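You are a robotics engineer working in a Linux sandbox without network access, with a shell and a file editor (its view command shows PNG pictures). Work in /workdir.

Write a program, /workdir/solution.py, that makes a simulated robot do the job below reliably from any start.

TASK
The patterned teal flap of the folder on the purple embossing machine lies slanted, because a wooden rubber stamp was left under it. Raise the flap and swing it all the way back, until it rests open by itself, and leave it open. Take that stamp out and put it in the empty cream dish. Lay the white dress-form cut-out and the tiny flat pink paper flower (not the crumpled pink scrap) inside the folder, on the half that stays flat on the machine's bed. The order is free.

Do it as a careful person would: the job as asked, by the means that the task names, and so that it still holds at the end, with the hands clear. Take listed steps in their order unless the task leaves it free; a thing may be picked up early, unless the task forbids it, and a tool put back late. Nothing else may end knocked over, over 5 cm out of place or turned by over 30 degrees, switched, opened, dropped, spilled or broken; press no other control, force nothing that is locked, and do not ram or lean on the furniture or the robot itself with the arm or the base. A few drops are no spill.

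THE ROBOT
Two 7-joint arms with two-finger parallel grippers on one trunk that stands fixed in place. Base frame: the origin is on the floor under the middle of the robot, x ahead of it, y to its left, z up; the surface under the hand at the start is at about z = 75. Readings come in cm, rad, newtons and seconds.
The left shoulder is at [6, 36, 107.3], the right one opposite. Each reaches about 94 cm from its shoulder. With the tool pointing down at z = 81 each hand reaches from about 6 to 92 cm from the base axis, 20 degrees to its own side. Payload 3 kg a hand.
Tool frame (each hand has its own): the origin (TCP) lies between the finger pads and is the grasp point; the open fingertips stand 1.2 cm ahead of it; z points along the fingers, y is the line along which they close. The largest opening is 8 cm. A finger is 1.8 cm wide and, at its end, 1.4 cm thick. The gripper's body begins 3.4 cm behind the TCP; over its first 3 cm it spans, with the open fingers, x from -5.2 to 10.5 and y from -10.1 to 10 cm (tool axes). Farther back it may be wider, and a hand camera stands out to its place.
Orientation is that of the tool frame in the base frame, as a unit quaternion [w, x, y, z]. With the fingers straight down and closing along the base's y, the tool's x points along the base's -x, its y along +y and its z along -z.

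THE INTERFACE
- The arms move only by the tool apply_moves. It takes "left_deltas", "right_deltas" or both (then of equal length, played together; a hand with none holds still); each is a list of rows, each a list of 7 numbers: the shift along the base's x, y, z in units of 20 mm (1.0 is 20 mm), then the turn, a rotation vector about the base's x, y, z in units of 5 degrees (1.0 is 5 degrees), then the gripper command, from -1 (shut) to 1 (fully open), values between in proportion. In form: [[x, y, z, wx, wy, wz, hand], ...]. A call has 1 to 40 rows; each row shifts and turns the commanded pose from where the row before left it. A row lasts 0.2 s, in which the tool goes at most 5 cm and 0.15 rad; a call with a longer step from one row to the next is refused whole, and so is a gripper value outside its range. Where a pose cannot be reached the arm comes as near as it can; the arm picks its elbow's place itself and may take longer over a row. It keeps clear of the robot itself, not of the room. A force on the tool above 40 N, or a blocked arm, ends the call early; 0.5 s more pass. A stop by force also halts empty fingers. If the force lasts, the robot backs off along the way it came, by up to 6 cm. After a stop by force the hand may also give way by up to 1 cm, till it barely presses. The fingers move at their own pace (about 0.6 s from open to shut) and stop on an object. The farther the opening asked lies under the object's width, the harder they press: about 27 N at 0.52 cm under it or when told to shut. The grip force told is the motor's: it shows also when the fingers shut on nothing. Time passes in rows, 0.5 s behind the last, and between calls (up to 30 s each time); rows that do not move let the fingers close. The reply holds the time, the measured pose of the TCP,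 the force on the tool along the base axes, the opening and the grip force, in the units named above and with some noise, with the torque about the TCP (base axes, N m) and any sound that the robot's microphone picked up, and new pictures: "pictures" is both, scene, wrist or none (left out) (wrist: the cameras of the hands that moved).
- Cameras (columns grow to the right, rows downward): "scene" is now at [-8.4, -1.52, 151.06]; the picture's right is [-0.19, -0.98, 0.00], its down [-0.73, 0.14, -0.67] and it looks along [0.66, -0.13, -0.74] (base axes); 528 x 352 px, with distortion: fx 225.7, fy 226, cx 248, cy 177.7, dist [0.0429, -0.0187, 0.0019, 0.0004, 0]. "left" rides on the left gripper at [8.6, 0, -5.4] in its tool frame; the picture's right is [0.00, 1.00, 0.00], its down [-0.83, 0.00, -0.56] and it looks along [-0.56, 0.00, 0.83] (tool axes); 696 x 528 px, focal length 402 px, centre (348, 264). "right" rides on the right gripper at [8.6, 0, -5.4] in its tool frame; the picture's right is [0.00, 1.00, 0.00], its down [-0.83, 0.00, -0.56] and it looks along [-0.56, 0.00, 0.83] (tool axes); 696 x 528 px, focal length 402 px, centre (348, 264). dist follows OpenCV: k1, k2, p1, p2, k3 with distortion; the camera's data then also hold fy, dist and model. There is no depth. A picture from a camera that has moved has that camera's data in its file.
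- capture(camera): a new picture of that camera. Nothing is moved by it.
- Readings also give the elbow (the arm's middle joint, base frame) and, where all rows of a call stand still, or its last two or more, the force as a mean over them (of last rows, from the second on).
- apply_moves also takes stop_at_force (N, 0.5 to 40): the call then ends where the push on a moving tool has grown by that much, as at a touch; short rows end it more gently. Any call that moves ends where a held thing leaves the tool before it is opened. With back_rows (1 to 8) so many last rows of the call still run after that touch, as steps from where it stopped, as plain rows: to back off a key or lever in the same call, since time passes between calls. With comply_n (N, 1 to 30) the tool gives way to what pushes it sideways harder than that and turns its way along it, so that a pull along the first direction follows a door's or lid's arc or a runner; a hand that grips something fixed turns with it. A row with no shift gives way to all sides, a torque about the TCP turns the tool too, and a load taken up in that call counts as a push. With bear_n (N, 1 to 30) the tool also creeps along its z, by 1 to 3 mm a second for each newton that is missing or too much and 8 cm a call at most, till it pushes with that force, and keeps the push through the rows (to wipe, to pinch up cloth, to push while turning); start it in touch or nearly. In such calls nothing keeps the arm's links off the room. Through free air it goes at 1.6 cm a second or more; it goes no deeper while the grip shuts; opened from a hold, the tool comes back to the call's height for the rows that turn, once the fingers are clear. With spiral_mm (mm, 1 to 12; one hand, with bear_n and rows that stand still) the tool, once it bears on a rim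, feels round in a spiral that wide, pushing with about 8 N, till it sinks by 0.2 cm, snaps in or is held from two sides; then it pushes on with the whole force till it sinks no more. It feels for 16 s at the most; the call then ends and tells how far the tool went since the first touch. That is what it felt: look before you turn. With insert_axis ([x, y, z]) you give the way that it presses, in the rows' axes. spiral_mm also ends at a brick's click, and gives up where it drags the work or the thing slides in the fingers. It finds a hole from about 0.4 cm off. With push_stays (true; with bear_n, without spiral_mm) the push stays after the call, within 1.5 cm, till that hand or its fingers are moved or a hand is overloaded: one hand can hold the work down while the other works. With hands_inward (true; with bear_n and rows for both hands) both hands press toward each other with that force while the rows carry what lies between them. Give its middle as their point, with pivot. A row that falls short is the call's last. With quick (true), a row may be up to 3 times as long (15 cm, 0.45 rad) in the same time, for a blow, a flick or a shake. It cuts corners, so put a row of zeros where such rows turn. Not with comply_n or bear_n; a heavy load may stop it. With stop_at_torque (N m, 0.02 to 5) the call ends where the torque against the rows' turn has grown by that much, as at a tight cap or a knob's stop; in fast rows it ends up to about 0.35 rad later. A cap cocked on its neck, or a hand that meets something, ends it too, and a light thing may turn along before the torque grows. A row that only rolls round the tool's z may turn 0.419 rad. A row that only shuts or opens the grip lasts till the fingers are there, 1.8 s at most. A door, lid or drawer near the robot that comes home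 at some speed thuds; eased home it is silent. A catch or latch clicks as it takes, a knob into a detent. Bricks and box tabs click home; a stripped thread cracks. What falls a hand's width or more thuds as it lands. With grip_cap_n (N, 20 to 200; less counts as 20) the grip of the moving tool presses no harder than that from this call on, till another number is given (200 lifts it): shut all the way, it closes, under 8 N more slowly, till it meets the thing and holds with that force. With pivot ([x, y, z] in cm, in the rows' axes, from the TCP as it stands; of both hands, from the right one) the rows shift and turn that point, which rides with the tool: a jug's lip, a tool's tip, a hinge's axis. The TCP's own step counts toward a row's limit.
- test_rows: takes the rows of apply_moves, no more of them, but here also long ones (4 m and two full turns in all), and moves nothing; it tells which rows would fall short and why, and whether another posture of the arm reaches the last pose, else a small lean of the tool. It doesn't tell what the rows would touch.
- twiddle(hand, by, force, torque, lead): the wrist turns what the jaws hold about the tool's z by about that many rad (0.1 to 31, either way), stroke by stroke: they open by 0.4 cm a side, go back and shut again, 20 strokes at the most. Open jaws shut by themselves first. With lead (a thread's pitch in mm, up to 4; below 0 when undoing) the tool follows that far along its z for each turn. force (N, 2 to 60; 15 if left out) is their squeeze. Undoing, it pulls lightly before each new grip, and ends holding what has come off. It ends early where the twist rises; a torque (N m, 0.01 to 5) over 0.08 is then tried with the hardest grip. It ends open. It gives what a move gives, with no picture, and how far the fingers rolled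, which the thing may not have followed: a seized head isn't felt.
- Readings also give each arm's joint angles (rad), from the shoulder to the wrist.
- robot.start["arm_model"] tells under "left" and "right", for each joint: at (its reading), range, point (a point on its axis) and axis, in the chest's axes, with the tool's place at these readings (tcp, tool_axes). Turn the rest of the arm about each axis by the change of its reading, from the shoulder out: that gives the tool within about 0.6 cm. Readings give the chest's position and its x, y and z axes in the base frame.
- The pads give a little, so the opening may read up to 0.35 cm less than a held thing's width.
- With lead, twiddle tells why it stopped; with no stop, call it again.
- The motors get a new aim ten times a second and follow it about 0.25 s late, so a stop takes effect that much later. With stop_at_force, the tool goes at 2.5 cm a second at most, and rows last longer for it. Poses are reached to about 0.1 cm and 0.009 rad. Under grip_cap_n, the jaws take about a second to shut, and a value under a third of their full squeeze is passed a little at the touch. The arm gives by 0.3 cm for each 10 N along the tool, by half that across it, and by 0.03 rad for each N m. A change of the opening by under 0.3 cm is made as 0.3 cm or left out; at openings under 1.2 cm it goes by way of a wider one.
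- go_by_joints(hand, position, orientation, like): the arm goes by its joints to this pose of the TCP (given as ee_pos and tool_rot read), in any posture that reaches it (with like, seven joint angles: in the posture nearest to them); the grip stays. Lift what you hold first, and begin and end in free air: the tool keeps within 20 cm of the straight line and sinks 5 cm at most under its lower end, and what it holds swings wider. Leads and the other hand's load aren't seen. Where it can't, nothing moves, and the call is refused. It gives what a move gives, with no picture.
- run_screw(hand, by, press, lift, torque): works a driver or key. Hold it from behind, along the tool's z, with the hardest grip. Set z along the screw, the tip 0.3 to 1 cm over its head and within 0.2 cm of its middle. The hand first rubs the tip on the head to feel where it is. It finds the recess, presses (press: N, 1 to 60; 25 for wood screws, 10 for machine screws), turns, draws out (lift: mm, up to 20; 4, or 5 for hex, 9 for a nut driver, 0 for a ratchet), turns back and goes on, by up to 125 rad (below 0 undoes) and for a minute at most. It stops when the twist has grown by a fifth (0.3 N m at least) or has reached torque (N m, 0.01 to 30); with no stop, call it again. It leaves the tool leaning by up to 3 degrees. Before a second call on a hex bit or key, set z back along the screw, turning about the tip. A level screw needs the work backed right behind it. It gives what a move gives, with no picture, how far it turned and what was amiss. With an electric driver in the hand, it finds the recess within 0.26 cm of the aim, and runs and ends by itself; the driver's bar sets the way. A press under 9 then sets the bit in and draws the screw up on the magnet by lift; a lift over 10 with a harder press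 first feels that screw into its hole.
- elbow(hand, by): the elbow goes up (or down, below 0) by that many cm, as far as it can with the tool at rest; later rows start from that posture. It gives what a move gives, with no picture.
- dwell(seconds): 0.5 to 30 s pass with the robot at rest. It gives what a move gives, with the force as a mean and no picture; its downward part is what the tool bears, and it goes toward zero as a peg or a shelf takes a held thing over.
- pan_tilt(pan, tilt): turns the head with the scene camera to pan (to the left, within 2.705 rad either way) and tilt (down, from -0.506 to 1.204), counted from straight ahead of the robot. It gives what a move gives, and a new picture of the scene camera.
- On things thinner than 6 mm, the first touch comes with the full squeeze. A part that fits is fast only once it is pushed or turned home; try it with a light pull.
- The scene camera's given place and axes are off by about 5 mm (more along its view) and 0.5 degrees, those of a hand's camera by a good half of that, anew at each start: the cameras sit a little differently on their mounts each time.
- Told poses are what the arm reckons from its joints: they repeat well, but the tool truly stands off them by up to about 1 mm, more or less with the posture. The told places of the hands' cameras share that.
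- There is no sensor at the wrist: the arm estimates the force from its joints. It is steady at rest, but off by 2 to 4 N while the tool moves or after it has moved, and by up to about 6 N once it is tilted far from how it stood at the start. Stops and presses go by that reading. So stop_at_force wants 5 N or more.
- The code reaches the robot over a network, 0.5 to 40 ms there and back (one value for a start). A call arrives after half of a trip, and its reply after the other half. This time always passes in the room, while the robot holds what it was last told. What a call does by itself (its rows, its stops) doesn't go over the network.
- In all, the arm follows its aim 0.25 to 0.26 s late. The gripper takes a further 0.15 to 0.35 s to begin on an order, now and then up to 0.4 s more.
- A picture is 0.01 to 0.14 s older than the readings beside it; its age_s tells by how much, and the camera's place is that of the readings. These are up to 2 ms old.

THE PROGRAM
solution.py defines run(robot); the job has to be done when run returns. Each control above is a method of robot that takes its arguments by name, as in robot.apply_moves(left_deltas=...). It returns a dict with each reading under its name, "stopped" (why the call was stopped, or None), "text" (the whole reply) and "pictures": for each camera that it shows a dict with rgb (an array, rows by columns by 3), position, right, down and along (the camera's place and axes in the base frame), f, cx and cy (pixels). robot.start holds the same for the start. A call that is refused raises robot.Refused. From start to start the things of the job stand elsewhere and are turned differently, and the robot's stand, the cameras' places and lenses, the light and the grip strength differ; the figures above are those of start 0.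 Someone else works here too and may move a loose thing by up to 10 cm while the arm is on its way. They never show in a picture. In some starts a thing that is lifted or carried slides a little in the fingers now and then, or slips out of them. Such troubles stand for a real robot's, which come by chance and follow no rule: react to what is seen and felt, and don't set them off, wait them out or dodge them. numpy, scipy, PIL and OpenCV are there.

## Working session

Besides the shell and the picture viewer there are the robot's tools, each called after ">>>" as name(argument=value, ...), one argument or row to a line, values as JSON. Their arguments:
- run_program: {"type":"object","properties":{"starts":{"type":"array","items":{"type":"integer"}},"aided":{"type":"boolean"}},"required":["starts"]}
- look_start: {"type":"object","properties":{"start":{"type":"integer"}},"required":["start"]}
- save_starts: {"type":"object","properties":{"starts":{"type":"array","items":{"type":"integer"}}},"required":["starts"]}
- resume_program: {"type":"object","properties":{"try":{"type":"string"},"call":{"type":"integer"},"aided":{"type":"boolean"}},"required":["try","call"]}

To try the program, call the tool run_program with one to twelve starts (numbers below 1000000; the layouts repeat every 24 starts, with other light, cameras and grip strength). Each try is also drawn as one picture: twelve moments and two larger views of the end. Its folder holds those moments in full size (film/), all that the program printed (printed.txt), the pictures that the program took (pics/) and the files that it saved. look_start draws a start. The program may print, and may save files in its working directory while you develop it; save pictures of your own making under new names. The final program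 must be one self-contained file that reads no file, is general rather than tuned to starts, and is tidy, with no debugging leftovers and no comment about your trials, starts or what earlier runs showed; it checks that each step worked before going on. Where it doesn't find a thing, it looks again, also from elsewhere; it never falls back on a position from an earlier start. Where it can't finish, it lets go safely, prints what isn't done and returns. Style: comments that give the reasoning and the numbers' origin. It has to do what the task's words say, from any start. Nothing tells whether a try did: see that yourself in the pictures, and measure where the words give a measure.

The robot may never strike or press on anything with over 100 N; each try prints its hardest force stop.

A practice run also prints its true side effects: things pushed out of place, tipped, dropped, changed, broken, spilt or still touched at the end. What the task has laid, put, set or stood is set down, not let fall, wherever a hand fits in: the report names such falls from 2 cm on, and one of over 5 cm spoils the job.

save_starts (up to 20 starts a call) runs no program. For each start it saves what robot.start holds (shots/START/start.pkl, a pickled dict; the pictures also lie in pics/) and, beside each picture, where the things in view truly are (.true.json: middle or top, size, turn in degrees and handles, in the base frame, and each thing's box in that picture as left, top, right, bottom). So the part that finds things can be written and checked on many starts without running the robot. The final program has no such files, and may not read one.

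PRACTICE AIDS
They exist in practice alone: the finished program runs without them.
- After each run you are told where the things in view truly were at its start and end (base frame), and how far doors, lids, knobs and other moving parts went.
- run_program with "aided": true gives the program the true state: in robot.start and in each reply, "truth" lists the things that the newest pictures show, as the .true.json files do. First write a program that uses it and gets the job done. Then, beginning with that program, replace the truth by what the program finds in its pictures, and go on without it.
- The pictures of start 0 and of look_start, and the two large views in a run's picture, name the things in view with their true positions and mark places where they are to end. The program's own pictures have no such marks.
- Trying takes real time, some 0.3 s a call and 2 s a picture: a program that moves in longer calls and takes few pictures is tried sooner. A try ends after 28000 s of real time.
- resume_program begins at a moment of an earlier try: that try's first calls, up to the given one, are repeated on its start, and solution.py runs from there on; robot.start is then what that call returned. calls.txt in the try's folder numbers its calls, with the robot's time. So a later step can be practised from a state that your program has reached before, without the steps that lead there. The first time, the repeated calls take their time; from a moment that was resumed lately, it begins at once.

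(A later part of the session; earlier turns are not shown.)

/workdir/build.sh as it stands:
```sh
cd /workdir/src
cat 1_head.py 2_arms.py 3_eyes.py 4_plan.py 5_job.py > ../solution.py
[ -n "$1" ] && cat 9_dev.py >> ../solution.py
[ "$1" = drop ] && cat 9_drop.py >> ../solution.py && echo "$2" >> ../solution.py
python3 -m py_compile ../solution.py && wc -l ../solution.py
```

```bash
cd /workdir; cat src/5_job.py
```

```text
# ---------------------------------------------------------------- the job

class Job:
    """Looks, does the first thing that is still to do, and looks again, till nothing is left. So each
    step is checked, and whatever slipped, was moved or fell back is simply done once more."""

    TRIES = 6       # for each step
    # Where the hand takes its pictures (place from the hinge's middle, lean). The first two show
    # the desk from places 15 cm apart, for heights; the third shows all of the folder.
    SURVEY = (((-23.0, -12.0, 101.0), -14.0), ((-19.0, 2.0, 101.0), -12.0), ((-12.0, -5.0, 99.0), -5.0))
    # For a thing that they miss: close over the bed, which may glare from afar, and round about.
    SEARCH = (((-7.0, -8.0, 96.0), -18.0), ((-10.0, 9.0, 100.0), -14.0), ((-28.0, 6.0, 96.0), -14.0),
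              ((-28.0, -18.0, 96.0), -14.0), ((-10.0, -20.0, 100.0), -14.0), ((-20.0, -6.0, 92.0), -5.0))

    def __init__(self, robot):
        self.arms = Arms(robot)
        self.room = Room(self.arms)
        self.eyes = Eyes(robot, self.arms, self.room)
        self.plan = Planner(self.arms, self.room)
        self.views = []
        self.stamp = None
        self.tries = Counter()
        self.left = ["open the flap", "put the stamp in the dish", "lay the dress form", "lay the flower"]

    def run(self):
        self.find_machine()
        while self.next_step():
            self.survey()

    def next_step(self):
        """Judges the newest views and acts. Returns False when all is done."""
        flap = self.room.machine.flap
        if flap < 70.0:         # it hides the stamp, and would fall back from here
            return self.swing(FLAP_UPRIGHT)
        stamp = self.stamp or self.search("stamp")
        self.tick("open the flap", flap > FLAP_OPEN - 10.0)
        if not self.tick("put the stamp in the dish", self.room.in_dish(stamp)):
            return self.move_stamp(stamp)
        if "open the flap" in self.left:
            return self.swing(FLAP_OPEN)
        form = self.search("form")
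        if not self.tick("lay the dress form", self.in_folder(form)):
            flower = self.eyes.find("flower", self.views)
            return self.fetch(form, "folder", footprint(flower) if flower and self.in_folder(flower) else ())
        flower = self.search("flower")
        apart = cKDTree(footprint(form)).query(flower.foot)[0] > 0.7
        if not self.tick("lay the flower", self.in_folder(flower) and apart):
            return self.fetch(flower, "folder", footprint(form))
        return False

    def tick(self, task, done):
        self.left = [other for other in self.left if other != task] + ([] if done else [task])
        return done

    def attempt(self, step):
        self.tries[step] += 1
        if self.tries[step] > self.TRIES:
            raise GiveUp(f"{self.TRIES} tries with the {step} failed")

    def in_folder(self, thing):
        """Whether all of its outline lies on the flat half, give or take the 2 mm that seeing errs by."""
        along, across, height = self.room.machine.to_local(footprint(thing)).T
        return (height.min() > BED - 0.1 and np.abs(along).max() < FLAP_HALF + 0.2
                and -FLAP_WIDTH - 0.2 < across.min() and across.max() < -0.4)

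    # ------------------------------------------------------------ getting about

    @staticmethod
    def parking(hand):
        """High and drawn back to the hand's own side, clear of the other arm's work."""
        side = 1 if hand == "left" else -1
        return make_pose((46.0, 30.0 * side, 104.0), -42.0 * side, 12.0)

    def go(self, hand, goal):
        start = self.arms.pose(hand)
        if np.abs(start - goal).max() < 0.5:
            return True
        path = [goal] if self.room.machine is None else self.plan.route(hand, start, goal)
        return bool(path) and not self.arms.move(hand, path) and np.linalg.norm((self.arms.pose(hand) - goal)[:3]) < 1.0

    def travel(self, hand, goal):
        """Takes the empty, open hand to a pose, with the other one out of its way. Tells whether it got there."""
        other = HANDS[1 - HANDS.index(hand)]
        self.go(other, self.parking(other))
        if self.arms.opening[hand] < OPEN:
            self.arms.grip(hand, OPEN)
        return self.go(hand, goal)

    def let_go(self):
        """Sets down what a hand still holds, straight below it, and takes both hands away."""
        for hand in HANDS:
            if self.arms.opening[hand] == 0.0:
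                self.set_down(hand, self.arms.pose(hand), self.arms.pose(hand)[2] - TABLE, self.arms.width(hand))
            self.go(hand, self.parking(hand))

    # ------------------------------------------------------------ looking

    def view_from(self, place, lean):
        machine = self.room.machine
        pose = make_pose(machine.to_base(place), machine.yaw, lean)
        middle = machine.to_base([0.0, -FLAP_WIDTH / 2, 0.0])
        near, far = HANDS if middle[1] < 0 else HANDS[::-1]
        hand = near if self.arms.reaches(near, pose) or not self.arms.reaches(far, pose) else far
        self.travel(hand, pose)
        return self.eyes.look(hand)     # a picture from short of the pose is good too

    def find_machine(self):
        """The teal folder is looked for in the first pictures, then along the desk from their height."""
        guess = self.eyes.rough_machine(self.eyes.first_views)
        for x, y in itertools.product((55.0, 40.0, 68.0), (-5.0, 25.0, -35.0)):
            if guess is None:
                hand = "left" if y > 0 else "right"
                self.travel(hand, make_pose((x, y, 108.0), 0.0, -8.0))
                guess = self.eyes.rough_machine([self.eyes.look(hand)])
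        if guess is None:
            raise GiveUp("the teal folder is not to be seen")
        self.room.machine = guess
        for _ in range(3):
            views = [self.view_from(*station) for station in self.SURVEY]
            self.room.machine, share = fit_machine(views, self.eyes.rough_machine(views) or guess, fixed=False)
            if share > 0.6 and np.hypot(self.room.machine.x - guess.x, self.room.machine.y - guess.y) < 6.0:
                return self.survey(views)
            guess = self.room.machine
        raise GiveUp("the teal patch does not have the folder's shape")

    def survey(self, views=None):
        """Measures the flap, and finds the dish, the stamp and whatever else stands about."""
        room = self.room
        self.views = views or [self.view_from(*station) for station in self.SURVEY]
        room.machine, _ = fit_machine(self.views, room.machine, fixed=True)
        room.dish = self.search("dish").foot[:2]
        self.stamp = self.eyes.find("stamp", self.views)
        desk = room.machine.to_base([-14.0, -6.0, TABLE])
        room.set_clutter(raised_points(self.views[1], self.views[::2], desk, 32.0), self.stamp)

    def search(self, name):
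        thing = self.eyes.find(name, self.views)
        for station in self.SEARCH:
            thing = thing or self.eyes.find(name, [self.view_from(*station)])
        if thing is None:
            raise GiveUp(f"the {name} is not to be seen")
        return thing

    # ------------------------------------------------------------ the flap

    def swing(self, angle):
        """Takes the flap's free edge between the fingers, without pinching it, and leads it round."""
        self.attempt("flap")
        plan = self.plan.swing(angle)
        if plan is None:
            raise GiveUp("no hand gets at the flap's edge")
        hand, before, arc, after, askew = plan
        arms = self.arms
        if not self.travel(hand, before):
            return True
        arms.grip(hand, self.plan.FLAP_GAP)
        if arms.move(hand, arc[:1], step=1.0, stop_at_force=10.0):
            arms.move(hand, [before], step=1.0)
            return True
        for first in range(0, len(arc) - 1, 6):
            # The narrowest gap in which the flap lies askew with 0.4 cm of play on either side.
            slant = np.radians(askew[first:first + 7].max())
            arms.grip(hand, max(1.4, 2 * (TIP * np.sin(slant) + 0.4) / np.cos(slant)))
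            if arms.move(hand, arc[first + 1:first + 7], step=1.2, stop_at_force=15.0):
                after = shifted(arms.pose(hand), -5.0 * axes_of(arms.pose(hand))[:, 2])
                break
        arms.grip(hand, 3.5)
        arms.move(hand, [after], step=1.0)
        return True

    # ------------------------------------------------------------ the loose things

    def move_stamp(self, stamp):
        """The upright flap may be in the way at the stamp, the open one at the dish. If neither lets
        one grip do it, the stamp is first set down where it is easier to get at."""
        machine = self.room.machine
        other = FLAP_UPRIGHT if machine.flap > 120.0 else FLAP_OPEN
        for goal, flap in itertools.product(("dish", "folder"), (machine.flap, other)):
            self.room.machine = replace(machine, flap=flap)
            grasp = self.plan.fetch(stamp, goal, ())
            self.room.machine = machine
            if grasp:
                return self.swing(flap) if flap == other else self.fetch(stamp, goal, (), grasp)
        raise GiveUp("no hand gets at the stamp")

    def fetch(self, thing, goal, taken, grasp=None):
        self.attempt(thing.name)
        grasp = grasp or self.plan.fetch(thing, goal, taken)
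        if grasp is None:
            raise GiveUp(f"no hand gets at the {thing.name}")
        grasp = self.aim(grasp)
        if grasp and self.pick(grasp):
            self.deliver(grasp, goal, taken)
        return True

    def aim(self, grasp):
        """Looks at the thing from just over the grasp, and corrects that. None if it is no longer there."""
        old = grasp.thing
        if not self.travel(grasp.hand, shifted(grasp.pose, self.plan.HOVER * UP)):
            return None
        new = self.eyes.find(old.name, [self.eyes.look(grasp.hand)])
        if new is None:
            return None
        turn = 0.0 if old.name == "flower" else wrap(new.yaw - old.yaw, 180.0)
        if np.linalg.norm(new.foot - old.foot) > 0.8 or abs(turn) > 8.0:
            return None
        return replace(grasp, pose=grasp.pose + np.array([*(new.foot - old.foot), turn, 0.0, 0.0]))

    def touch_down(self, hand, pose, beyond):
        """Down to a touch, or to `beyond` cm under the pose; tells how far over the pose it ends. The
        force reading drifts, so a touch well over the pose counts only when it is felt there twice.
        From a touch the hand goes 1 mm back: fingers that move while they press on something jam."""
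        arms, felt = self.arms, np.inf
        if arms.pose(hand)[2] > pose[2] + 1.5:
            arms.move(hand, [shifted(pose, 1.2 * UP)], step=1.0, stop_at_force=10.0)
        while arms.move(hand, [shifted(pose, -beyond * UP)], step=0.15, stop_at_force=TOUCH):
            before, felt = felt, arms.pose(hand)[2]
            arms.move(hand, [at_height(pose, felt + 0.1)])
            if felt < pose[2] + 0.3 or felt > before - 0.2:
                break
        return arms.pose(hand)[2] - pose[2]

    def pick(self, grasp):
        """Tells whether the fingers have closed on something of the thing's width."""
        arms, hand, stamp = self.arms, grasp.hand, grasp.thing.name == "stamp"
        arms.grip(hand, grasp.opening)
        if self.touch_down(hand, grasp.pose, 0.0 if stamp else 1.5) < 0.7:
            arms.grip(hand, 0.0, grip_cap_n=200 if stamp else 20)       # paper gets the lightest grip
            if abs(arms.width(hand) - grasp.width) < 0.8 and not arms.readings["stopped"]:
                return True
            arms.grip(hand, grasp.opening)
        arms.move(hand, [shifted(grasp.pose, self.plan.HOVER * UP)], step=2.0)
        return False

    def deliver(self, grasp, goal, taken):
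        """Carries the thing to its place. If the way is barred, it goes back to where it was taken."""
        arms, hand = self.arms, grasp.hand
        width, trail = arms.width(hand), [arms.pose(hand)]
        for _ in range(3):
            _, pose, path = self.plan.put(grasp, arms.pose(hand), goal, taken)
            if path is None:
                break
            stopped = arms.move(hand, path[:1], step=1.0)
            trail.append(path[0])
            for via in path[1:]:
                stopped = stopped or arms.move(hand, [via], step=2.0)
                trail += [] if stopped else [via]
            if stopped:                                 # fingers that have lost their thing need time to shut
                arms.grip(hand, 0.0)
            if arms.width(hand) < 0.6 * width:          # it slipped out; the next survey finds it
                arms.move(hand, [shifted(arms.pose(hand), 4.0 * UP)])
                return arms.grip(hand, OPEN)
            if stopped:
                break
            if goal == "folder":
                return self.set_down(hand, pose, 0.8, width)
            dish = self.eyes.find("dish", [self.eyes.look(hand, grasp.load)])
            shift = np.zeros(2) if dish is None else dish.foot[:2] - self.room.dish
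            self.room.dish = self.room.dish + shift
            if np.linalg.norm(shift) < 0.6:
                return self.set_down(hand, shifted(pose, (*shift, 0.0)), 0.0, width)
        arms.move(hand, trail[:0:-1] or trail, step=2.0)
        return self.set_down(hand, trail[0], 0.3, width)

    def set_down(self, hand, pose, beyond, width):
        """Opens by just 1 cm, so as to shove nothing, and goes straight up."""
        self.touch_down(hand, pose, beyond)
        self.arms.grip(hand, width + 1.0)
        here = self.arms.pose(hand)
        self.arms.move(hand, [shifted(here, 2.0 * UP), shifted(here, 5.0 * UP)], step=1.0)


def footprint(thing):
    """Points that cover the thing where it lies."""
    outline = LOOKS[thing.name].outline
    points = np.vstack([a + (b - a) * np.linspace(0, 1, 4)[:, None] for a, b in zip(outline, np.roll(outline, 1, 0))])
    points = np.vstack([points * (1.0, squeeze) for squeeze in (1.0, 0.6, 0.2)])
    return thing.foot + np.column_stack([points, np.zeros(len(points))]) @ turn_z(thing.yaw).T


def run(robot):
    job = Job(robot)
    try:
        job.run()
        print("Done: the flap lies open, the stamp is in the dish, the form and the flower are in the folder.")
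    except (GiveUp, robot.Refused) as reason:
        print(f"Stopped, because {reason}. Not done, or not confirmed: {'; '.join(job.left)}.")
    job.let_go()
```

```bash
cd /workdir; cat dev/tumble.py; cat src/9_dev.py src/9_drop.py; cat dev/crops.py dev/replay.py dev/odd.sh; bash build.sh
```

```text
from crops import *
def edge_field(colours):
    squares = slopes(colours) ** 2
    return squares.sum(-1) / (cv2.dilate(np.abs(squares).sum(-1), np.ones((5, 5))) + 0.15 ** 2)

def skeleton(name):
    def ring(outline,z): 
        c=np.column_stack([outline,np.full(len(outline),z)]); return list(zip(c,np.roll(c,-1,0)))
    o=LOOKS[name].outline
    if name!='stamp': lines=[(a,b,UP,-UP) for a,b in ring(o,0.)]
    else:
        lines=[]
        for z,n,s in ((H,UP,1),(-H,-UP,1)):
            lines+=[(a,b,n,np.cross(b-a,UP)) for a,b in ring(o*s,z)]
        lines+=[(np.array([x,y,-H]),np.array([x,y,H]),np.array([x,0,0]),np.array([0,y,0])) for x,y in o]
    rows=[]
    for a,b,n,m in lines:
        k=round(np.linalg.norm(b-a)/(0.9 if name=='stamp' else 0.45))
        rows+=[(a+(b-a)*(i+.5)/k,(b-a)/np.linalg.norm(b-a),n,m) for i in range(k)]
    rows=np.array(rows,np.float32); return (rows/np.linalg.norm(rows,axis=-1,keepdims=True)**[[0],[1],[1],[1]]).astype(np.float32).transpose(1,0,2)

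def fit_pose(name,views,turns,places,free,stages,machine=None):
    rng=np.random.default_rng(0)
    points,tangents,*faces=skeleton(name)
    groups=np.float32(np.eye(3)[np.abs(tangents).argmax(1)]) if name=='stamp' else np.float32(np.eye(4)[np.round(np.arctan2(tangents[:,1],tangents[:,0])/np.pi*4).astype(int)%4])
    core=np.float32([[x,0,0] for x in (-1.8,0,1.8)])
    cols=[LOOKS[name].colour]+([(0.8,-0.2)] if name=='stamp' else [])
    edges=[edge_field(v.colours) for v in views]
    alike=[cv2.blur(np.max([np.exp(-((v.colours[...,1:]-np.float32(c))**2).sum(-1)/(2*.15**2)) for c in cols],0),(15,15)) for v in views]
    def score(turns,places,fields):
        total=seen=colour=count=most=0
        if name=='form':
            M=np.float32(turn_z(machine.yaw).T@turns); W=points@M.transpose(0,2,1)+np.float32(machine.to_local(places))[:,None]
            out=~((W[...,0]>-8.8)&(W[...,2]<78.4)&(W[...,2]>77.5)&(W[...,1]>-14.2)&(W[...,1]<1))
        else: out=True
        for v,f,al in zip(views,fields,alike):
            A=np.float32(v.axes@turns); t=np.float32((places-v.position)@v.axes.T)
            P=points@A.transpose(0,2,1)+t[:,None]; T=tangents@A.transpose(0,2,1)
            xy=P[...,:2]/P[...,2:]; uv=xy*np.float32(v.focal)+np.float32(v.centre); d=T[...,:2]-xy*T[...,2:]
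            eye=-np.einsum('nij,ni->nj',A,t)
            eye/=np.linalg.norm(eye,axis=1)[:,None]; shown=out&(np.maximum(eye@faces[0].T,eye@faces[1].T)>(0.05 if name=='stamp' else .5))
            s=cv2.remap(f,uv,None,cv2.INTER_LINEAR)
            n2=(d**2).sum(-1)+1e-9
            total=total+(shown*(s[...,0]*(d[...,1]**2-d[...,0]**2)-2*s[...,1]*d[...,0]*d[...,1])/n2)@groups; count=count+(shown*s[...,2])@groups; most=most+shown@groups
            w=s[...,2].mean(1); seen=seen+w
            C=core@A.transpose(0,2,1)+t[:,None]
            colour=colour+w*cv2.remap(al,C[...,:2]/C[...,2:]*np.float32(v.focal)+np.float32(v.centre),None,cv2.INTER_LINEAR).mean(1)
        return np.exp(np.log(np.maximum(total/np.maximum(count,.35*len(views)*groups.sum(0)),0)+.02).mean(1))*np.sqrt(colour/np.maximum(seen,.1))
    for blur,count,rounds in stages:
        fields=[]
        for v,e in zip(views,edges):
            px=blur*v.focal/np.linalg.norm(places.mean(0)-v.position)
            fields.append(np.dstack([cv2.GaussianBlur(np.float32(x*v.free),(0,0),px) for x in (e.real,e.imag)]+[np.float32(v.free)]))
        fit=np.concatenate([score(turns[i:i+20000],places[i:i+20000],fields) for i in range(0,len(turns),20000)])
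        k=np.argsort(-fit)[:count]; turns,places,fit=turns[k],places[k],fit[k]
        for _ in range(rounds):
            noise=rng.normal(size=(len(k),6))*free*blur*rng.uniform(.2,1.2,(len(k),1))
            t2=Rotation.from_rotvec(noise[:,3:]/2.5).as_matrix()@turns; p2=places+noise[:,:3]
            f2=score(t2,p2,fields); b=f2>fit
            turns[b],places[b],fit[b]=t2[b],p2[b],f2[b]
    k=fit.argmax(); return fit[k],turns[k],places[k]
H=float(sys.argv[1]) if len(sys.argv)>1 else 1.2
STAGES=((0.5,6000,6),(0.3,1000,20),(0.15,150,60),(0.07,30,100))
def seeds(name,near,n=60000):
    rng=np.random.default_rng(1); r=13 if name=='stamp' else 8
    places=np.array([*near[:2],TABLE])+rng.uniform((-r,-r,.3),(r,r,5),(n,3))
    if name=='stamp': turns=Rotation.random(n,random_state=1)
    else: turns=Rotation.from_euler('ZY',rng.uniform((-180,-45),(180,45),(n,2)),degrees=True)
    return turns.as_matrix(),places
def one(a):
    name,es=a; t=es[0]['known'][N[name]]; views=[VC(e) for e in es[:3]]; t0=time.process_time()
    f,R_,c=fit_pose(name,views,*seeds(name,np.array(t['centre'])+[4,-3,0]),np.ones(6),STAGES,Machine(**es[0]['machine']))
    f0=fit_pose(name,views,*seeds(name,np.array(t['centre'])+[0,-19 if name=='stamp' else 13,0]),np.ones(6),STAGES,Machine(**es[0]['machine']))
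    if name=='form': c=c-R_[:,0]*.5
    return '%s %s %d fit %.2f err %s tilt %.0f/%d cpu %.0f rival %.2f %s'%(name,es[0]['run'],es[0]['i'],f,c-t['centre'],np.degrees(np.arccos(R_[2,2])),t['tilt'],time.process_time()-t0,f0[0],f0[2]-t['centre'])
if __name__=='__main__':
    import multiprocessing as mp
    cv2.setNumThreads(1)
    cases=[(n,es) for n in ('stamp','form') for es in odd_cases(n,'01[24]_start*') if len(es)>=3]
    with mp.Pool(2) as p:
        for s in p.imap(one,cases): print(s)


# ======== dev logging
import builtins,pickle,time
np.set_printoptions(precision=2,suppress=True,linewidth=200)
_T={}; _LOG=[]; _J=[]
_N={'stamp':'rubber stamp','form':'chipboard dress form','flower':'paper flower','dish':'bead dish'}
def say(*a):
    with open('out.txt','a') as f: builtins.print('%.0f'%(_J[0].readings['time'] if _J else 0),*a,file=f)
_print=print
def print(*a): say(*a); _print(*a)
_view=Eyes.view
def _look(self,hand,load=None):
    import sys
    _J[:]=[self.arms]
    r=self.robot.capture(camera=hand); p=dict(r['pictures'][hand]); p.pop('rgb')
    for t in r.get('truth') or []:
        o=_T.get(t['name'])
        if o and t['name'] in _N.values() and np.linalg.norm(np.subtract(t['centre'],o['centre']))>0.25: say('   true move',t['name'],o['centre'],'->',t['centre'],t.get('yaw'),t.get('tilt'))
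        _T[t['name']]=t
    _LOG.append(dict(tag=sys._getframe(1).f_code.co_name,cam=hand,pic=p,truth=r.get('truth'),width=self.arms.width(hand),pose=self.arms.pose(hand),load=load,machine=self.room.machine and vars(self.room.machine).copy(),dish=self.room.dish))
    pickle.dump(_LOG,open('log.pkl','wb'))
    return self.view(hand,r['pictures'][hand],load)
Eyes.look=_look
_sight=sightings; _FITS=[]
def sightings(*a):
    for f in _sight(*a): _FITS.append(f); yield f
_find=Eyes.find
def _f(self,name,views):
    _FITS.clear(); th=_find(self,name,views); t=_T.get(_N[name]); best=max([f[0] for f in _FITS],default=0)
    rival=max([f[0] for f in _FITS if th is not None and np.linalg.norm(f[1][:2]-th.foot[:2])>4],default=0); err=''
    if th and t:
        c=np.array([*t['centre'][:2],t['foot_top_z'][0]])+(turn_z(t['yaw']+90)@[.5,0,0] if name=='form' else 0); err=th.foot-c
        if np.linalg.norm(err[:2])>.6: err='%s ERR'%err
    say('  find',name,len(views),'pic',len(_LOG)-1,'fit %.2f rival %.2f'%(best,rival),th and (th.foot,th.yaw),err); return th
Eyes.find=_f
_fm=fit_machine
def fit_machine(views,guess,fixed):
    m,q=_fm(views,guess,fixed); t=_T.get('embossing folder lid')
    say('  machine',np.array([m.x,m.y,m.yaw,m.flap,q]),t and np.array([m.x-t['pivot'][0],m.y-t['pivot'][1],m.flap-t['now']])); return m,q
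_mv=Arms.move
def _m(self,hand,path,step=3.0,**o):
    st=_mv(self,hand,path,step,**o); off=self.pose(hand)-path[-1]
    if st and 'as much as was asked' in st: say('  touch',hand,self.pose(hand)[:3],'F',self.readings[hand+'_contact_force'])
    elif st or np.linalg.norm(off[:3])>.4 or np.abs(off[3:]).max()>2: say('  MOVE',hand,st and st[:100],'off',off)
    return st
Arms.move=_m
def _wrapm(cls,name,show):
    f=getattr(cls,name)
    def g(self,*a,**k):
        t=time.process_time(); r=f(self,*a,**k); say(name,show(self,a,r),'cpu %.0f'%(time.process_time()-t)); return r
    setattr(cls,name,g)
_wrapm(Planner,'swing',lambda s,a,r:(a[0],r and (r[0],r[2][0],r[2][-1])))
_wrapm(Planner,'fetch',lambda s,a,r:(a[0].name,a[1],s.room.machine.flap,r and (r.hand,r.pose,r.width)))
_wrapm(Job,'pick',lambda s,a,r:(r,s.arms.width(a[0].hand),s.arms.readings[a[0].hand+'_grasp_force'],s.arms.readings['stopped']))
_wrapm(Job,'set_down',lambda s,a,r:(a[1],a[3]))
_wrapm(Job,'survey',lambda s,a,r:s.room.clutter.n)
_go=Job.go
def _g(self,hand,goal):
    r=_go(self,hand,goal)
    if not r: say('  GO FAILED',hand,goal,self.arms.pose(hand))
    return r
Job.go=_g

# ======== practice harness: lets things go near an edge, to test the recovery
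_D=dict(name=None,left={})
_mv2=Arms.move
def _m2(self,hand,path,step=3.0,**o):
    job=_D.get('job'); name=_D['name']
    if job and name and self.opening[hand]==0 and step==2.0 and _D['left'].get(name,0)>0:
        P=steps_along([self.pose(hand),*path],0.1,7.); m=job.room.machine; kind,val=_D['where']
        f=[m.to_local(p[:3])[0]-val if kind=='a' else np.linalg.norm(p[:2]-job.room.dish)-val for p in P]
        k=next((k for k in range(1,len(f)) if f[k]*f[k-1]<=0),None)
        if k:
            _D['left'][name]-=1; _D['name']=None; w=self.width(hand)
            _mv2(self,hand,[P[k]],step); self.grip(hand,w+1.0); say('DROP',name,kind,val,m.to_local(self.pose(hand)[:3]))
            _mv2(self,hand,[shifted(self.pose(hand),2.5*UP)],step); self.opening[hand]=0.; return 'dropped'
    return _mv2(self,hand,path,step,**o)
Arms.move=_m2
_deliver=Job.deliver
def _d(self,grasp,goal,taken):
    n=grasp.thing.name; rng=_D['rng']; _D['job']=self; _D['name']=n
    if n=='stamp': _D['where']=('a',rng.uniform(-11.5,-8)) if grasp.thing.foot[2]>78 and rng.random()<.7 else ('dish',rng.uniform(1.5,6))
    else: _D['where']=('a',rng.uniform(-13.5,-7.5) if n=='form' else rng.uniform(-10.6,-8.4))
    return _deliver(self,grasp,goal,taken)
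Job.deliver=_d
_run=run
def run(robot):
    _D['rng']=np.random.default_rng(int(robot.start['pictures']['left']['rgb'].sum())); _D['left']=dict(DROPS)
    if not COLLECT: return _run(robot)
    job=Job(robot); job.find_machine(); job.swing(FLAP_UPRIGHT); job.survey()
    for name in ('stamp','form','flower'):
        if name=='form': job.swing(FLAP_OPEN); job.survey()
        for _ in range(5):
            t=_T.get(_N[name]); say('STATE',name,job.room.machine.to_local(t['centre']),'yaw',t['yaw'],'tilt',t['tilt'],t['foot_top_z'],t['size'])
            try:
                th=job.search(name)
                if _D['left'][name]==0 or (job.room.in_dish(th) if name=='stamp' else job.in_folder(th)): break
                job.fetch(th,'dish' if name=='stamp' else 'folder',()); job.survey()
            except GiveUp as e: say('GAVE UP',e); break
    job.let_go()
from replay import *
import glob
N={'stamp':'rubber stamp','form':'chipboard dress form','flower':'paper flower'}
def odd_cases(name,pat='014_start*'):
    "runs of pictures in which the thing lies oddly, grouped by its true pose"
    out=[]
    for run in sorted(glob.glob('/workdir/runs/'+pat)):
        G={}
        for i,e in enumerate(all_entries(run)):
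            t=e['known'].get(N[name]); e['i']=i
            if t and e['width']>7.9 and e['machine'] and (t['tilt']>8 or name=='form' and t['centre'][2]>77 and t['centre'][2]<78.8): G.setdefault(tuple(np.round(t['centre'])),[]).append(e)
        out+=list(G.values())
    return out
if __name__=='__main__':
    rows=[]
    for name in sys.argv[1:]:
        for es in odd_cases(name):
            t=es[0]['known'][N[name]]; row=[]
            for e in es[:4]:
                v=VC(e); u,w=v.project(np.array(t['centre'])); r=7*402/np.linalg.norm(v.position-t['centre'])*(.5 if name=='flower' else 1)
                row.append(np.array(Image.open(e['file']).convert('RGB').crop((u-r,w-r,u+r,w+r)).resize((190,190),Image.LANCZOS)))
            row+=[np.zeros((190,190,3),np.uint8)]*(4-len(row)); rows.append(np.hstack(row))
    if len(rows)%2: rows.append(rows[0]*0)
    Image.fromarray(np.hstack([np.vstack(rows[0::2]),np.vstack(rows[1::2])])).save('/workdir/dev/a.png')
import sys,time,numpy as np,pickle
sys.path.insert(0,'/workdir/dev')
exec(''.join(open('/workdir/src/'+f).read() for f in ['1_head.py','2_arms.py','3_eyes.py','4_plan.py','5_job.py']))
from data import *
np.set_printoptions(precision=2,suppress=True,linewidth=200)
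def VC(e,ref=None):
    v=View(picture(e),np.array(e['pose']),e['width'],e.get('load')); r=v if ref is None else View(picture(ref),np.array(ref['pose']),ref['width'])
    v.position=v.position+axes_of(v.pose)@r.mount_error(); return v
class R: pass
def job_at(run,i):
    "job state as after the survey whose first picture is entry i"
    L=entries(run); s=int(run.rstrip('/').split('start')[-1])%24
    r=R(); r.start=pickle.load(open(f'/workdir/shots/{s}/start.pkl','rb')); j=Job(r)
    vs=[VC(e) for e in L[i:i+3]]
    first=[VC(e) for e in L[:3]]
    j.room.machine,_=fit_machine(first,j.eyes.rough_machine(first),False); j.survey(vs); return j,L
def clutter_pic(j):
    m=j.room.machine; mid=m.to_base([-14,-6,TABLE]); P=j.room.clutter.data; P=P[np.argsort(P[:,2])]
    return mid,P
if __name__=='__main__':
    ims=[]
    for a in sys.argv[1:]:
        run,i=a.split(':'); j,L=job_at('/workdir/runs/'+run,int(i)); mid,P=clutter_pic(j); v=j.views[0]
        uv=v.project(level_map(mid,32,.125)).astype(np.float32); im=cv2.remap(picture(L[int(i)])['rgb'],uv,None,cv2.INTER_LINEAR)//2+20
        for p in P:
            c=cv2.applyColorMap(np.uint8([[np.clip((p[2]-75)*25,0,255)]]),cv2.COLORMAP_JET)[0,0,::-1]
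            cv2.circle(im,tuple(np.round((p[:2]-mid[:2]+32)/.125).astype(int).tolist()),2,c.tolist(),-1)
        ims.append(im)
    if len(ims)==1: ims+=[picture(e)['rgb'][:513] for e in L[int(i):int(i)+2]]
    Image.fromarray(np.hstack(ims)).save('/workdir/dev/a.png')
for d in runs/$1_start*; do echo "== $d"; grep -E "MOVE|GO FAILED|ERR|Stopped|pick \(False|pick.*stopped|fetch.*None" $d/out.txt | cut -c1-210;  grep "true move" $d/out.txt | grep -vE "\] -> \[[-0-9., ]*(77.4|77.5|79.0|79.1|8[0-9]\.[0-9])\]" | cut -c1-150; grep -E "^[0-9]+ +find.*None" $d/out.txt | grep -v "stamp 3 pic 2" | cut -c1-100; done
1107 ../solution.py
```

>>> run_program(
  starts=[15,16,19,20,21,23],
)

```text
start 15: the program ran to its end; ended at 271 s after 105 calls; force stops 0; side effects: none; picture: runs/015_start15/film.png
truly, at the start (base frame, cm): embossing folder lid middle [76.1, -2.2, 81.4], turned to 20.5 degrees (shut 0.0, open 150.0); rubber stamp middle [75.9, -5.5, 80.2], turned -90.0 degrees; dish top [66.5, 15.8, 75.7], turned 176.0 degrees; chipboard dress form middle [51.8, -5.0, 75.2], turned -90.0 degrees; embossing folder top [75.9, -2.5, 78.9], turned -90.0 degrees; paper flower middle [51.0, 3.0, 75.3], turned -90.0 degrees; bead tub middle [53.0, 14.0, 77.8], turned -90.0 degrees; punch lever middle [61.8, -22.5, 80.6], turned to -0.0 degrees (shut 0.0, open 20.0); bead dish middle [66.5, 15.8, 76.6], turned 176.0 degrees; embosser crank middle [88.5, -15.2, 87.7], turned to -0.0 degrees (shut 0.0, open 360.0); circle punch middle [58.5, -24.5, 77.5], turned -90.0 degrees; crumpled paper scrap middle [75.4, -18.8, 76.0]; card strip middle [55.5, -13.5, 75.0], turned -86.0 degrees; embosser bed middle [76.1, -2.5, 78.5], slid to -0.0 (shut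 0.0, open 22.8); rinse glass middle [85.0, -23.0, 79.3], turned -90.0 degrees; cream rosette middle [68.6, -37.7, 76.7]
truly, at the end (base frame, cm): embossing folder lid middle [76.1, 9.9, 82.4], turned to 150.0 degrees (shut 0.0, open 150.0); rubber stamp middle [66.5, 15.6, 77.4], turned -118.0 degrees; dish top [66.5, 15.8, 75.7], turned 176.0 degrees; chipboard dress form middle [74.3, -5.2, 79.0], turned -90.0 degrees; embossing folder top [75.9, -2.5, 78.9], turned -90.0 degrees; paper flower middle [72.1, -0.2, 79.1], turned -65.0 degrees; punch lever middle [61.8, -22.5, 80.6], turned to -0.0 degrees (shut 0.0, open 20.0); punch ram middle [61.5, -22.5, 78.6], slid to -0.0 (shut 0.0, open 1.6); bead tub middle [53.0, 14.0, 77.8], turned -90.0 degrees; circle punch middle [58.5, -24.5, 77.5], turned -90.0 degrees; paper pad middle [56.4, -40.4, 75.2], turned -110.0 degrees; card kit pack middle [61.2, -37.9, 75.6], turned -110.0 degrees; card blank middle [35.0, -45.0, 75.0], turned -90.0 degrees; card strip middle [55.5, -13.5, 75.0], turned -86.0 degrees; cream rosette middle [68.6, -37.7, 76.7]; bead dish middle [66.5, 15.8, 76.6], turned 176.0 degrees
truly, parts that move: embossing folder lid turns from 0 (shut) to 150 (open) degrees: 20.5 at the start, 20.5 to 150 on the way, 150 at the end; punch lever turns from 0 (shut) to 20 (open) degrees: -0 at the start, -0 to -0 on the way, -0 at the end; embosser crank turns from 0 (shut) to 360 (open) degrees: -0 at the start, -0 to -0 on the way, 0 at the end; embosser bed slides from 0 (shut) to 228 (open) mm: -0 at the start, -0 to -0 on the way, 0 at the end; embosser roller turns from 0 (shut) to 360 (open) degrees: -0 at the start, -0 to -0 on the way, 0 at the end; punch ram slides from 0 (shut) to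 16 (open) mm: -0 at the start, -0 to -0 on the way, -0 at the end
Done: the flap lies open, the stamp is in the dish, the form and the flower are in the folder.

start 16: the program ran to its end; ended at 331 s after 128 calls; force stops 0; side effects: none; picture: runs/015_start16/film.png
truly, at the start (base frame, cm): embossing folder lid middle [86.1, -7.2, 81.4], turned to 20.5 degrees (shut 0.0, open 150.0); rubber stamp middle [85.9, -10.5, 80.2], turned -90.0 degrees; dish top [73.3, 9.7, 75.7], turned 179.0 degrees; chipboard dress form middle [61.8, -10.0, 75.2], turned -90.0 degrees; embossing folder top [85.9, -7.5, 78.9], turned -90.0 degrees; paper flower middle [61.0, -2.0, 75.3], turned -90.0 degrees; bead tub middle [63.0, 9.0, 77.8], turned -90.0 degrees; bead dish middle [73.3, 9.7, 76.6], turned 179.0 degrees; punch lever middle [71.8, -27.5, 80.6], turned to -0.0 degrees (shut 0.0, open 20.0); circle punch middle [68.5, -29.5, 77.5], turned -90.0 degrees; card strip middle [65.5, -18.5, 75.0], turned -86.0 degrees; paper pad middle [66.4, -45.4, 75.2], turned -109.0 degrees; card kit pack middle [71.2, -42.9, 75.6], turned -109.0 degrees; card blank middle [45.0, -50.0, 75.0], turned -90.0 degrees; cream rosette middle [78.6, -42.7, 76.7]; blush rosette middle [82.2, -46.0, 78.6]
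truly, at the end (base frame, cm): embossing folder lid middle [86.1, 4.9, 82.4], turned to 150.0 degrees (shut 0.0, open 150.0); rubber stamp middle [73.2, 9.9, 77.4], turned 149.0 degrees; dish top [73.3, 9.7, 75.7], turned 179.0 degrees; chipboard dress form middle [84.2, -10.3, 79.0], turned -90.0 degrees; embossing folder top [85.9, -7.5, 78.9], turned -90.0 degrees; paper flower middle [82.0, -5.3, 79.1], turned -65.0 degrees; punch lever middle [71.8, -27.5, 80.6], turned to -0.0 degrees (shut 0.0, open 20.0); card blank middle [45.0, -50.0, 75.0], turned -90.0 degrees; punch ram middle [71.5, -27.5, 78.6], slid to -0.0 (shut 0.0, open 1.6); card strip middle [65.5, -18.5, 75.0], turned -86.0 degrees; circle punch middle [68.5, -29.5, 77.5], turned -90.0 degrees; bead tub middle [63.0, 9.0, 77.8], turned -90.0 degrees; paper pad middle [66.4, -45.4, 75.2], turned -109.0 degrees; card kit pack middle [71.2, -42.9, 75.6], turned -109.0 degrees; bead dish middle [73.3, 9.7, 76.6], turned 179.0 degrees; cream rosette middle [78.6, -42.7, 76.7]
truly, parts that move: embossing folder lid turns from 0 (shut) to 150 (open) degrees: 20.5 at the start, 20.5 to 150 on the way, 150 at the end; punch lever turns from 0 (shut) to 20 (open) degrees: -0 at the start, -0 to -0 on the way, -0 at the end; embosser bed slides from 0 (shut) to 228 (open) mm: -0 at the start, -0 to 0.1 on the way, 0 at the end; embosser crank turns from 0 (shut) to 360 (open) degrees: -0 at the start, -0 to 0.3 on the way, 0.1 at the end; embosser roller turns from 0 (shut) to 360 (open) degrees: -0 at the start, -0 to 0.2 on the way, 0.1 at the end; punch ram slides from 0 (shut) to 16 (open) mm: -0 at the start, -0 to -0 on the way, -0 at the end
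Done: the flap lies open, the stamp is in the dish, the form and the flower are in the folder.

start 19: the program ran to its end; ended at 275 s after 120 calls; force stops 0; side effects: none; picture: runs/015_start19/film.png
truly, at the start (base frame, cm): embossing folder lid middle [81.1, -7.2, 81.4], turned to 20.5 degrees (shut 0.0, open 150.0); rubber stamp middle [80.9, -10.5, 80.2], turned -90.0 degrees; dish top [64.4, -2.0, 75.7], turned -20.0 degrees; chipboard dress form middle [56.8, -10.0, 75.2], turned -90.0 degrees; embossing folder top [80.9, -7.5, 78.9], turned -90.0 degrees; paper flower middle [56.0, -2.0, 75.3], turned -90.0 degrees; bead tub middle [58.0, 9.0, 77.8], turned -90.0 degrees; punch lever middle [66.8, -27.5, 80.6], turned to -0.0 degrees (shut 0.0, open 20.0); card strip middle [60.5, -18.5, 75.0], turned -86.0 degrees; circle punch middle [63.5, -29.5, 77.5], turned -90.0 degrees; bead dish middle [64.4, -2.0, 76.6], turned -20.0 degrees
truly, at the end (base frame, cm): embossing folder lid middle [81.1, 4.9, 82.4], turned to 150.0 degrees (shut 0.0, open 150.0); rubber stamp middle [64.5, -1.9, 77.4], turned -123.0 degrees; dish top [64.4, -2.0, 75.7], turned -20.0 degrees; chipboard dress form middle [79.2, -10.2, 79.0], turned -90.0 degrees; embossing folder top [80.9, -7.5, 78.9], turned -90.0 degrees; paper flower middle [77.1, -5.4, 79.1], turned -67.0 degrees; punch lever middle [66.8, -27.5, 80.6], turned to -0.0 degrees (shut 0.0, open 20.0); circle punch middle [63.5, -29.5, 77.5], turned -90.0 degrees; card strip middle [60.5, -18.5, 75.0], turned -86.0 degrees; card blank middle [40.0, -50.0, 75.0], turned -90.0 degrees; bead tub middle [58.0, 9.0, 77.8], turned -90.0 degrees; paper pad middle [61.4, -45.4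, 75.2], turned -110.0 degrees; card kit pack middle [66.2, -42.9, 75.6], turned -110.0 degrees; cream rosette middle [73.6, -42.7, 76.7]; blush rosette middle [77.2, -46.0, 78.6]; bead dish middle [64.4, -2.0, 76.6], turned -20.0 degrees
truly, parts that move: embossing folder lid turns from 0 (shut) to 150 (open) degrees: 20.5 at the start, 20.5 to 150 on the way, 150 at the end; punch lever turns from 0 (shut) to 20 (open) degrees: -0 at the start, -0 to -0 on the way, -0 at the end; embosser bed slides from 0 (shut) to 228 (open) mm: -0 at the start, -0 to -0 on the way, 0 at the end; embosser crank turns from 0 (shut) to 360 (open) degrees: -0 at the start, -0 to -0 on the way, 0 at the end; embosser roller turns from 0 (shut) to 360 (open) degrees: -0 at the start, -0 to -0 on the way, 0 at the end; punch ram slides from 0 (shut) to 16 (open) mm: -0 at the start, -0 to -0 on the way, -0 at the end
Done: the flap lies open, the stamp is in the dish, the form and the flower are in the folder.

start 20: the program ran to its end; ended at 275 s after 109 calls; force stops 0; side effects: none; picture: runs/015_start20/film.png
truly, at the start (base frame, cm): embossing folder lid middle [76.1, 2.8, 81.4], turned to 20.5 degrees (shut 0.0, open 150.0); rubber stamp middle [75.9, -0.5, 80.2], turned -90.0 degrees; dish top [66.8, 19.9, 75.7], turned -88.0 degrees; chipboard dress form middle [51.8, 0.0, 75.2], turned -90.0 degrees; embossing folder top [75.9, 2.5, 78.9], turned -90.0 degrees; paper flower middle [51.0, 8.0, 75.3], turned -90.0 degrees; bead tub middle [53.0, 19.0, 77.8], turned -90.0 degrees; punch lever middle [61.8, -17.5, 80.6], turned to -0.0 degrees (shut 0.0, open 20.0); bead dish middle [66.8, 19.9, 76.6], turned -88.0 degrees; circle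 punch middle [58.5, -19.5, 77.5], turned -90.0 degrees; card strip middle [55.5, -8.5, 75.0], turned -86.0 degrees; card kit pack middle [61.2, -32.9, 75.6], turned -110.0 degrees; paper pad middle [56.4, -35.4, 75.2], turned -110.0 degrees; cream rosette middle [68.6, -32.7, 76.7]; blush rosette middle [72.2, -36.0, 78.6]; crumpled paper scrap middle [75.4, -13.8, 76.0]
truly, at the end (base frame, cm): embossing folder lid middle [76.1, 14.9, 82.4], turned to 150.0 degrees (shut 0.0, open 150.0); rubber stamp middle [66.6, 19.7, 77.4], turned -115.0 degrees; dish top [66.8, 19.9, 75.7], turned -88.0 degrees; chipboard dress form middle [74.2, -0.3, 79.0], turned -90.0 degrees; embossing folder top [75.9, 2.5, 78.9], turned -90.0 degrees; paper flower middle [72.1, 4.7, 79.1], turned -67.0 degrees; bead tub middle [53.0, 19.0, 77.8], turned -90.0 degrees; punch lever middle [61.8, -17.5, 80.6], turned to -0.0 degrees (shut 0.0, open 20.0); paper pad middle [56.4, -35.4, 75.2], turned -110.0 degrees; punch ram middle [61.5, -17.5, 78.6], slid to -0.0 (shut 0.0, open 1.6); card kit pack middle [61.2, -32.9, 75.6], turned -110.0 degrees; card blank middle [35.0, -40.0, 75.0], turned -90.0 degrees; circle punch middle [58.5, -19.5, 77.5], turned -90.0 degrees; cream rosette middle [68.6, -32.7, 76.7]; bead dish middle [66.8, 19.9, 76.6], turned -88.0 degrees; blush rosette middle [72.2, -36.0, 78.6]
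truly, parts that move: embossing folder lid turns from 0 (shut) to 150 (open) degrees: 20.5 at the start, 20.5 to 150 on the way, 150 at the end; punch lever turns from 0 (shut) to 20 (open) degrees: -0 at the start, -0 to -0 on the way, -0 at the end; embosser bed slides from 0 (shut) to 228 (open) mm: -0 at the start, -0 to -0 on the way, 0 at the end; punch ram slides from 0 (shut) to 16 (open) mm: -0 at the start, -0 to -0 on the way, -0 at the end; embosser roller turns from 0 (shut) to 360 (open) degrees: -0 at the start, -0 to -0 on the way, 0 at the end; embosser crank turns from 0 (shut) to 360 (open) degrees: -0 at the start, -0 to -0 on the way, 0 at the end
Done: the flap lies open, the stamp is in the dish, the form and the flower are in the folder.

start 21: the program ran to its end; ended at 311 s after 126 calls; force stops 0; side effects: none; picture: runs/015_start21/film.png
truly, at the start (base frame, cm): embossing folder lid middle [76.1, -2.2, 81.4], turned to 20.5 degrees (shut 0.0, open 150.0); rubber stamp middle [75.9, -5.5, 80.2], turned -90.0 degrees; dish top [62.6, 15.8, 75.7], turned 168.0 degrees; chipboard dress form middle [51.8, -5.0, 75.2], turned -90.0 degrees; embossing folder top [75.9, -2.5, 78.9], turned -90.0 degrees; paper flower middle [51.0, 3.0, 75.3], turned -90.0 degrees; punch lever middle [61.8, -22.5, 80.6], turned to -0.0 degrees (shut 0.0, open 20.0); circle punch middle [58.5, -24.5, 77.5], turned -90.0 degrees; card kit pack middle [61.2, -37.9, 75.6], turned -109.0 degrees; card strip middle [55.5, -13.5, 75.0], turned -86.0 degrees; paper pad middle [56.4, -40.4, 75.2], turned -109.0 degrees; cream rosette middle [68.6, -37.7, 76.7]; blush rosette middle [72.2, -41.0, 78.6]; bead tub middle [53.0, 14.0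, 77.8], turned -90.0 degrees; powder jar lid middle [72.8, -42.0, 77.6], turned -90.0 degrees; crumpled paper scrap middle [75.4, -18.8, 76.0]
truly, at the end (base frame, cm): embossing folder lid middle [76.1, 9.9, 82.4], turned to 150.0 degrees (shut 0.0, open 150.0); rubber stamp middle [62.6, 15.5, 77.4], turned -91.0 degrees; dish top [62.6, 15.8, 75.7], turned 168.0 degrees; chipboard dress form middle [75.8, -4.9, 79.0], turned -101.0 degrees; embossing folder top [75.9, -2.5, 78.9], turned -90.0 degrees; paper flower middle [71.9, -0.4, 79.1], turned -65.0 degrees; punch lever middle [61.8, -22.5, 80.6], turned to -0.0 degrees (shut 0.0, open 20.0); punch ram middle [61.5, -22.5, 78.6], slid to -0.0 (shut 0.0, open 1.6); bead tub middle [53.0, 14.0, 77.8], turned -90.0 degrees; circle punch middle [58.5, -24.5, 77.5], turned -90.0 degrees; paper pad middle [56.4, -40.4, 75.2], turned -109.0 degrees; card kit pack middle [61.2, -37.9, 75.6], turned -109.0 degrees; card blank middle [35.0, -45.0, 75.0], turned -90.0 degrees; card strip middle [55.5, -13.5, 75.0], turned -86.0 degrees; bead dish middle [62.6, 15.8, 76.6], turned 168.0 degrees; cream rosette middle [68.6, -37.7, 76.7]
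truly, parts that move: embossing folder lid turns from 0 (shut) to 150 (open) degrees: 20.5 at the start, 20.5 to 150 on the way, 150 at the end; punch lever turns from 0 (shut) to 20 (open) degrees: -0 at the start, -0 to -0 on the way, -0 at the end; embosser bed slides from 0 (shut) to 228 (open) mm: -0 at the start, -0 to -0 on the way, 0 at the end; embosser crank turns from 0 (shut) to 360 (open) degrees: -0 at the start, -0 to 0.3 on the way, 0.3 at the end; punch ram slides from 0 (shut) to 16 (open) mm: -0 at the start, -0 to -0 on the way, -0 at the end; embosser roller turns from 0 (shut) to 360 (open) degrees: -0 at the start, -0 to 0.2 on the way, 0.2 at the end
Done: the flap lies open, the stamp is in the dish, the form and the flower are in the folder.

start 23: the program ran to its end; ended at 251 s after 107 calls; force stops 0; side effects: none; picture: runs/015_start23/film.png
truly, at the start (base frame, cm): embossing folder lid middle [76.1, -2.2, 81.4], turned to 20.5 degrees (shut 0.0, open 150.0); rubber stamp middle [75.9, -5.5, 80.2], turned -90.0 degrees; dish top [60.3, 4.1, 75.7], turned 90.0 degrees; chipboard dress form middle [51.8, -5.0, 75.2], turned -90.0 degrees; embossing folder top [75.9, -2.5, 78.9], turned -90.0 degrees; paper flower middle [51.0, 3.0, 75.3], turned -90.0 degrees; punch lever middle [61.8, -22.5, 80.6], turned to -0.0 degrees (shut 0.0, open 20.0); circle punch middle [58.5, -24.5, 77.5], turned -90.0 degrees; card strip middle [55.5, -13.5, 75.0], turned -86.0 degrees; bead tub middle [53.0, 14.0, 77.8], turned -90.0 degrees; card kit pack middle [61.2, -37.9, 75.6], turned -110.0 degrees; paper pad middle [56.4, -40.4, 75.2], turned -110.0 degrees; cream rosette middle [68.6, -37.7, 76.7]; crumpled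 paper scrap middle [75.4, -18.8, 76.0]; bead dish middle [60.3, 4.1, 76.6], turned 90.0 degrees; blush rosette middle [72.2, -41.0, 78.6]
truly, at the end (base frame, cm): embossing folder lid middle [76.1, 9.9, 82.4], turned to 150.0 degrees (shut 0.0, open 150.0); rubber stamp middle [60.3, 4.0, 77.4], turned -90.0 degrees; dish top [60.3, 4.1, 75.7], turned 90.0 degrees; chipboard dress form middle [79.7, -4.5, 79.0], turned -90.0 degrees; embossing folder top [75.9, -2.5, 78.9], turned -90.0 degrees; paper flower middle [72.0, -0.2, 79.1], turned -69.0 degrees; punch lever middle [61.8, -22.5, 80.6], turned to -0.0 degrees (shut 0.0, open 20.0); punch ram middle [61.5, -22.5, 78.6], slid to -0.0 (shut 0.0, open 1.6); bead tub middle [53.0, 14.0, 77.8], turned -90.0 degrees; circle punch middle [58.5, -24.5, 77.5], turned -90.0 degrees; paper pad middle [56.4, -40.4, 75.2], turned -110.0 degrees; card kit pack middle [61.2, -37.9, 75.6], turned -110.0 degrees; card blank middle [35.0, -45.0, 75.0], turned -90.0 degrees; card strip middle [55.5, -13.5, 75.0], turned -86.0 degrees; cream rosette middle [68.6, -37.7, 76.7]; blush rosette middle [72.2, -41.0, 78.6]
truly, parts that move: embossing folder lid turns from 0 (shut) to 150 (open) degrees: 20.5 at the start, 20.5 to 150 on the way, 150 at the end; punch lever turns from 0 (shut) to 20 (open) degrees: -0 at the start, -0 to -0 on the way, -0 at the end; embosser bed slides from 0 (shut) to 228 (open) mm: -0 at the start, -0 to -0 on the way, 0 at the end; embosser crank turns from 0 (shut) to 360 (open) degrees: -0 at the start, -0 to -0 on the way, 0 at the end; punch ram slides from 0 (shut) to 16 (open) mm: -0 at the start, -0 to -0 on the way, -0 at the end; embosser roller turns from 0 (shut) to 360 (open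) degrees: -0 at the start, -0 to -0 on the way, 0 at the end
Done: the flap lies open, the stamp is in the dish, the form and the flower are in the folder.
```

```bash
cd /workdir; cp solution.py dev/fallback_015.py; ls runs/015_start23 runs/015_start23/pics; cut -c1-170 runs/015_start23/calls.txt | tail -62
```

```text
runs/015_start23:
calls.txt
film
film.png
pics
printed.txt
solution.py

runs/015_start23/pics:
000_left.json
000_left.png
000_right.json
000_right.png
000_scene.json
000_scene.png
003_right.json
003_right.png
006_right.json
006_right.png
008_right.json
008_right.png
026_right.json
026_right.png
029_right.json
029_right.png
031_right.json
031_right.png
034_right.json
034_right.png
045_right.json
045_right.png
054_right.json
054_right.png
056_right.json
056_right.png
058_right.json
058_right.png
075_right.json
075_right.png
077_right.json
077_right.png
080_right.json
080_right.png
083_right.json
083_right.png
099_right.json
099_right.png
102_right.json
102_right.png
104_right.json
104_right.png
107_right.json
107_right.png
123_right.json
123_right.png
125_right.json
125_right.png
127_right.json
127_right.png
130_right.json
130_right.png
46 90.5 s apply_moves
47 90.5 s capture
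48 99.9 s apply_moves
49 103.5 s apply_moves
50 105.0 s apply_moves
51 107.3 s apply_moves
52 108.8 s apply_moves
53 111.7 s apply_moves
54 113.0 s apply_moves
55 115.4 s apply_moves
56 116.9 s apply_moves
57 118.4 s apply_moves
58 121.8 s apply_moves
59 124.7 s apply_moves
60 124.7 s capture
61 126.7 s apply_moves
62 126.7 s capture
63 128.4 s apply_moves
64 128.4 s capture
65 146.4 s apply_moves
66 146.4 s capture
67 150.1 s apply_moves
68 152.9 s apply_moves
69 155.5 s apply_moves
70 156.2 s apply_moves
71 158.7 s apply_moves
72 160.3 s apply_moves
73 163.3 s apply_moves
74 165.7 s apply_moves
75 166.4 s apply_moves
76 167.7 s apply_moves
77 169.2 s apply_moves
78 170.9 s apply_moves
79 173.6 s apply_moves
80 173.6 s capture
81 175.6 s apply_moves
82 175.6 s capture
83 177.3 s apply_moves
84 177.3 s capture
85 194.8 s apply_moves
86 194.8 s capture
87 198.2 s apply_moves
88 201.1 s apply_moves
89 203.9 s apply_moves
90 204.6 s apply_moves
91 208.3 s apply_moves
92 209.9 s apply_moves
93 212.6 s apply_moves
94 215.4 s apply_moves
95 216.1 s apply_moves
96 217.6 s apply_moves
97 219.1 s apply_moves
98 220.8 s apply_moves
99 223.9 s apply_moves
100 223.9 s capture
101 225.9 s apply_moves
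102 225.9 s capture
103 227.7 s apply_moves
104 227.7 s capture
105 243.0 s apply_moves
106 243.0 s capture
107 250.7 s apply_moves
```

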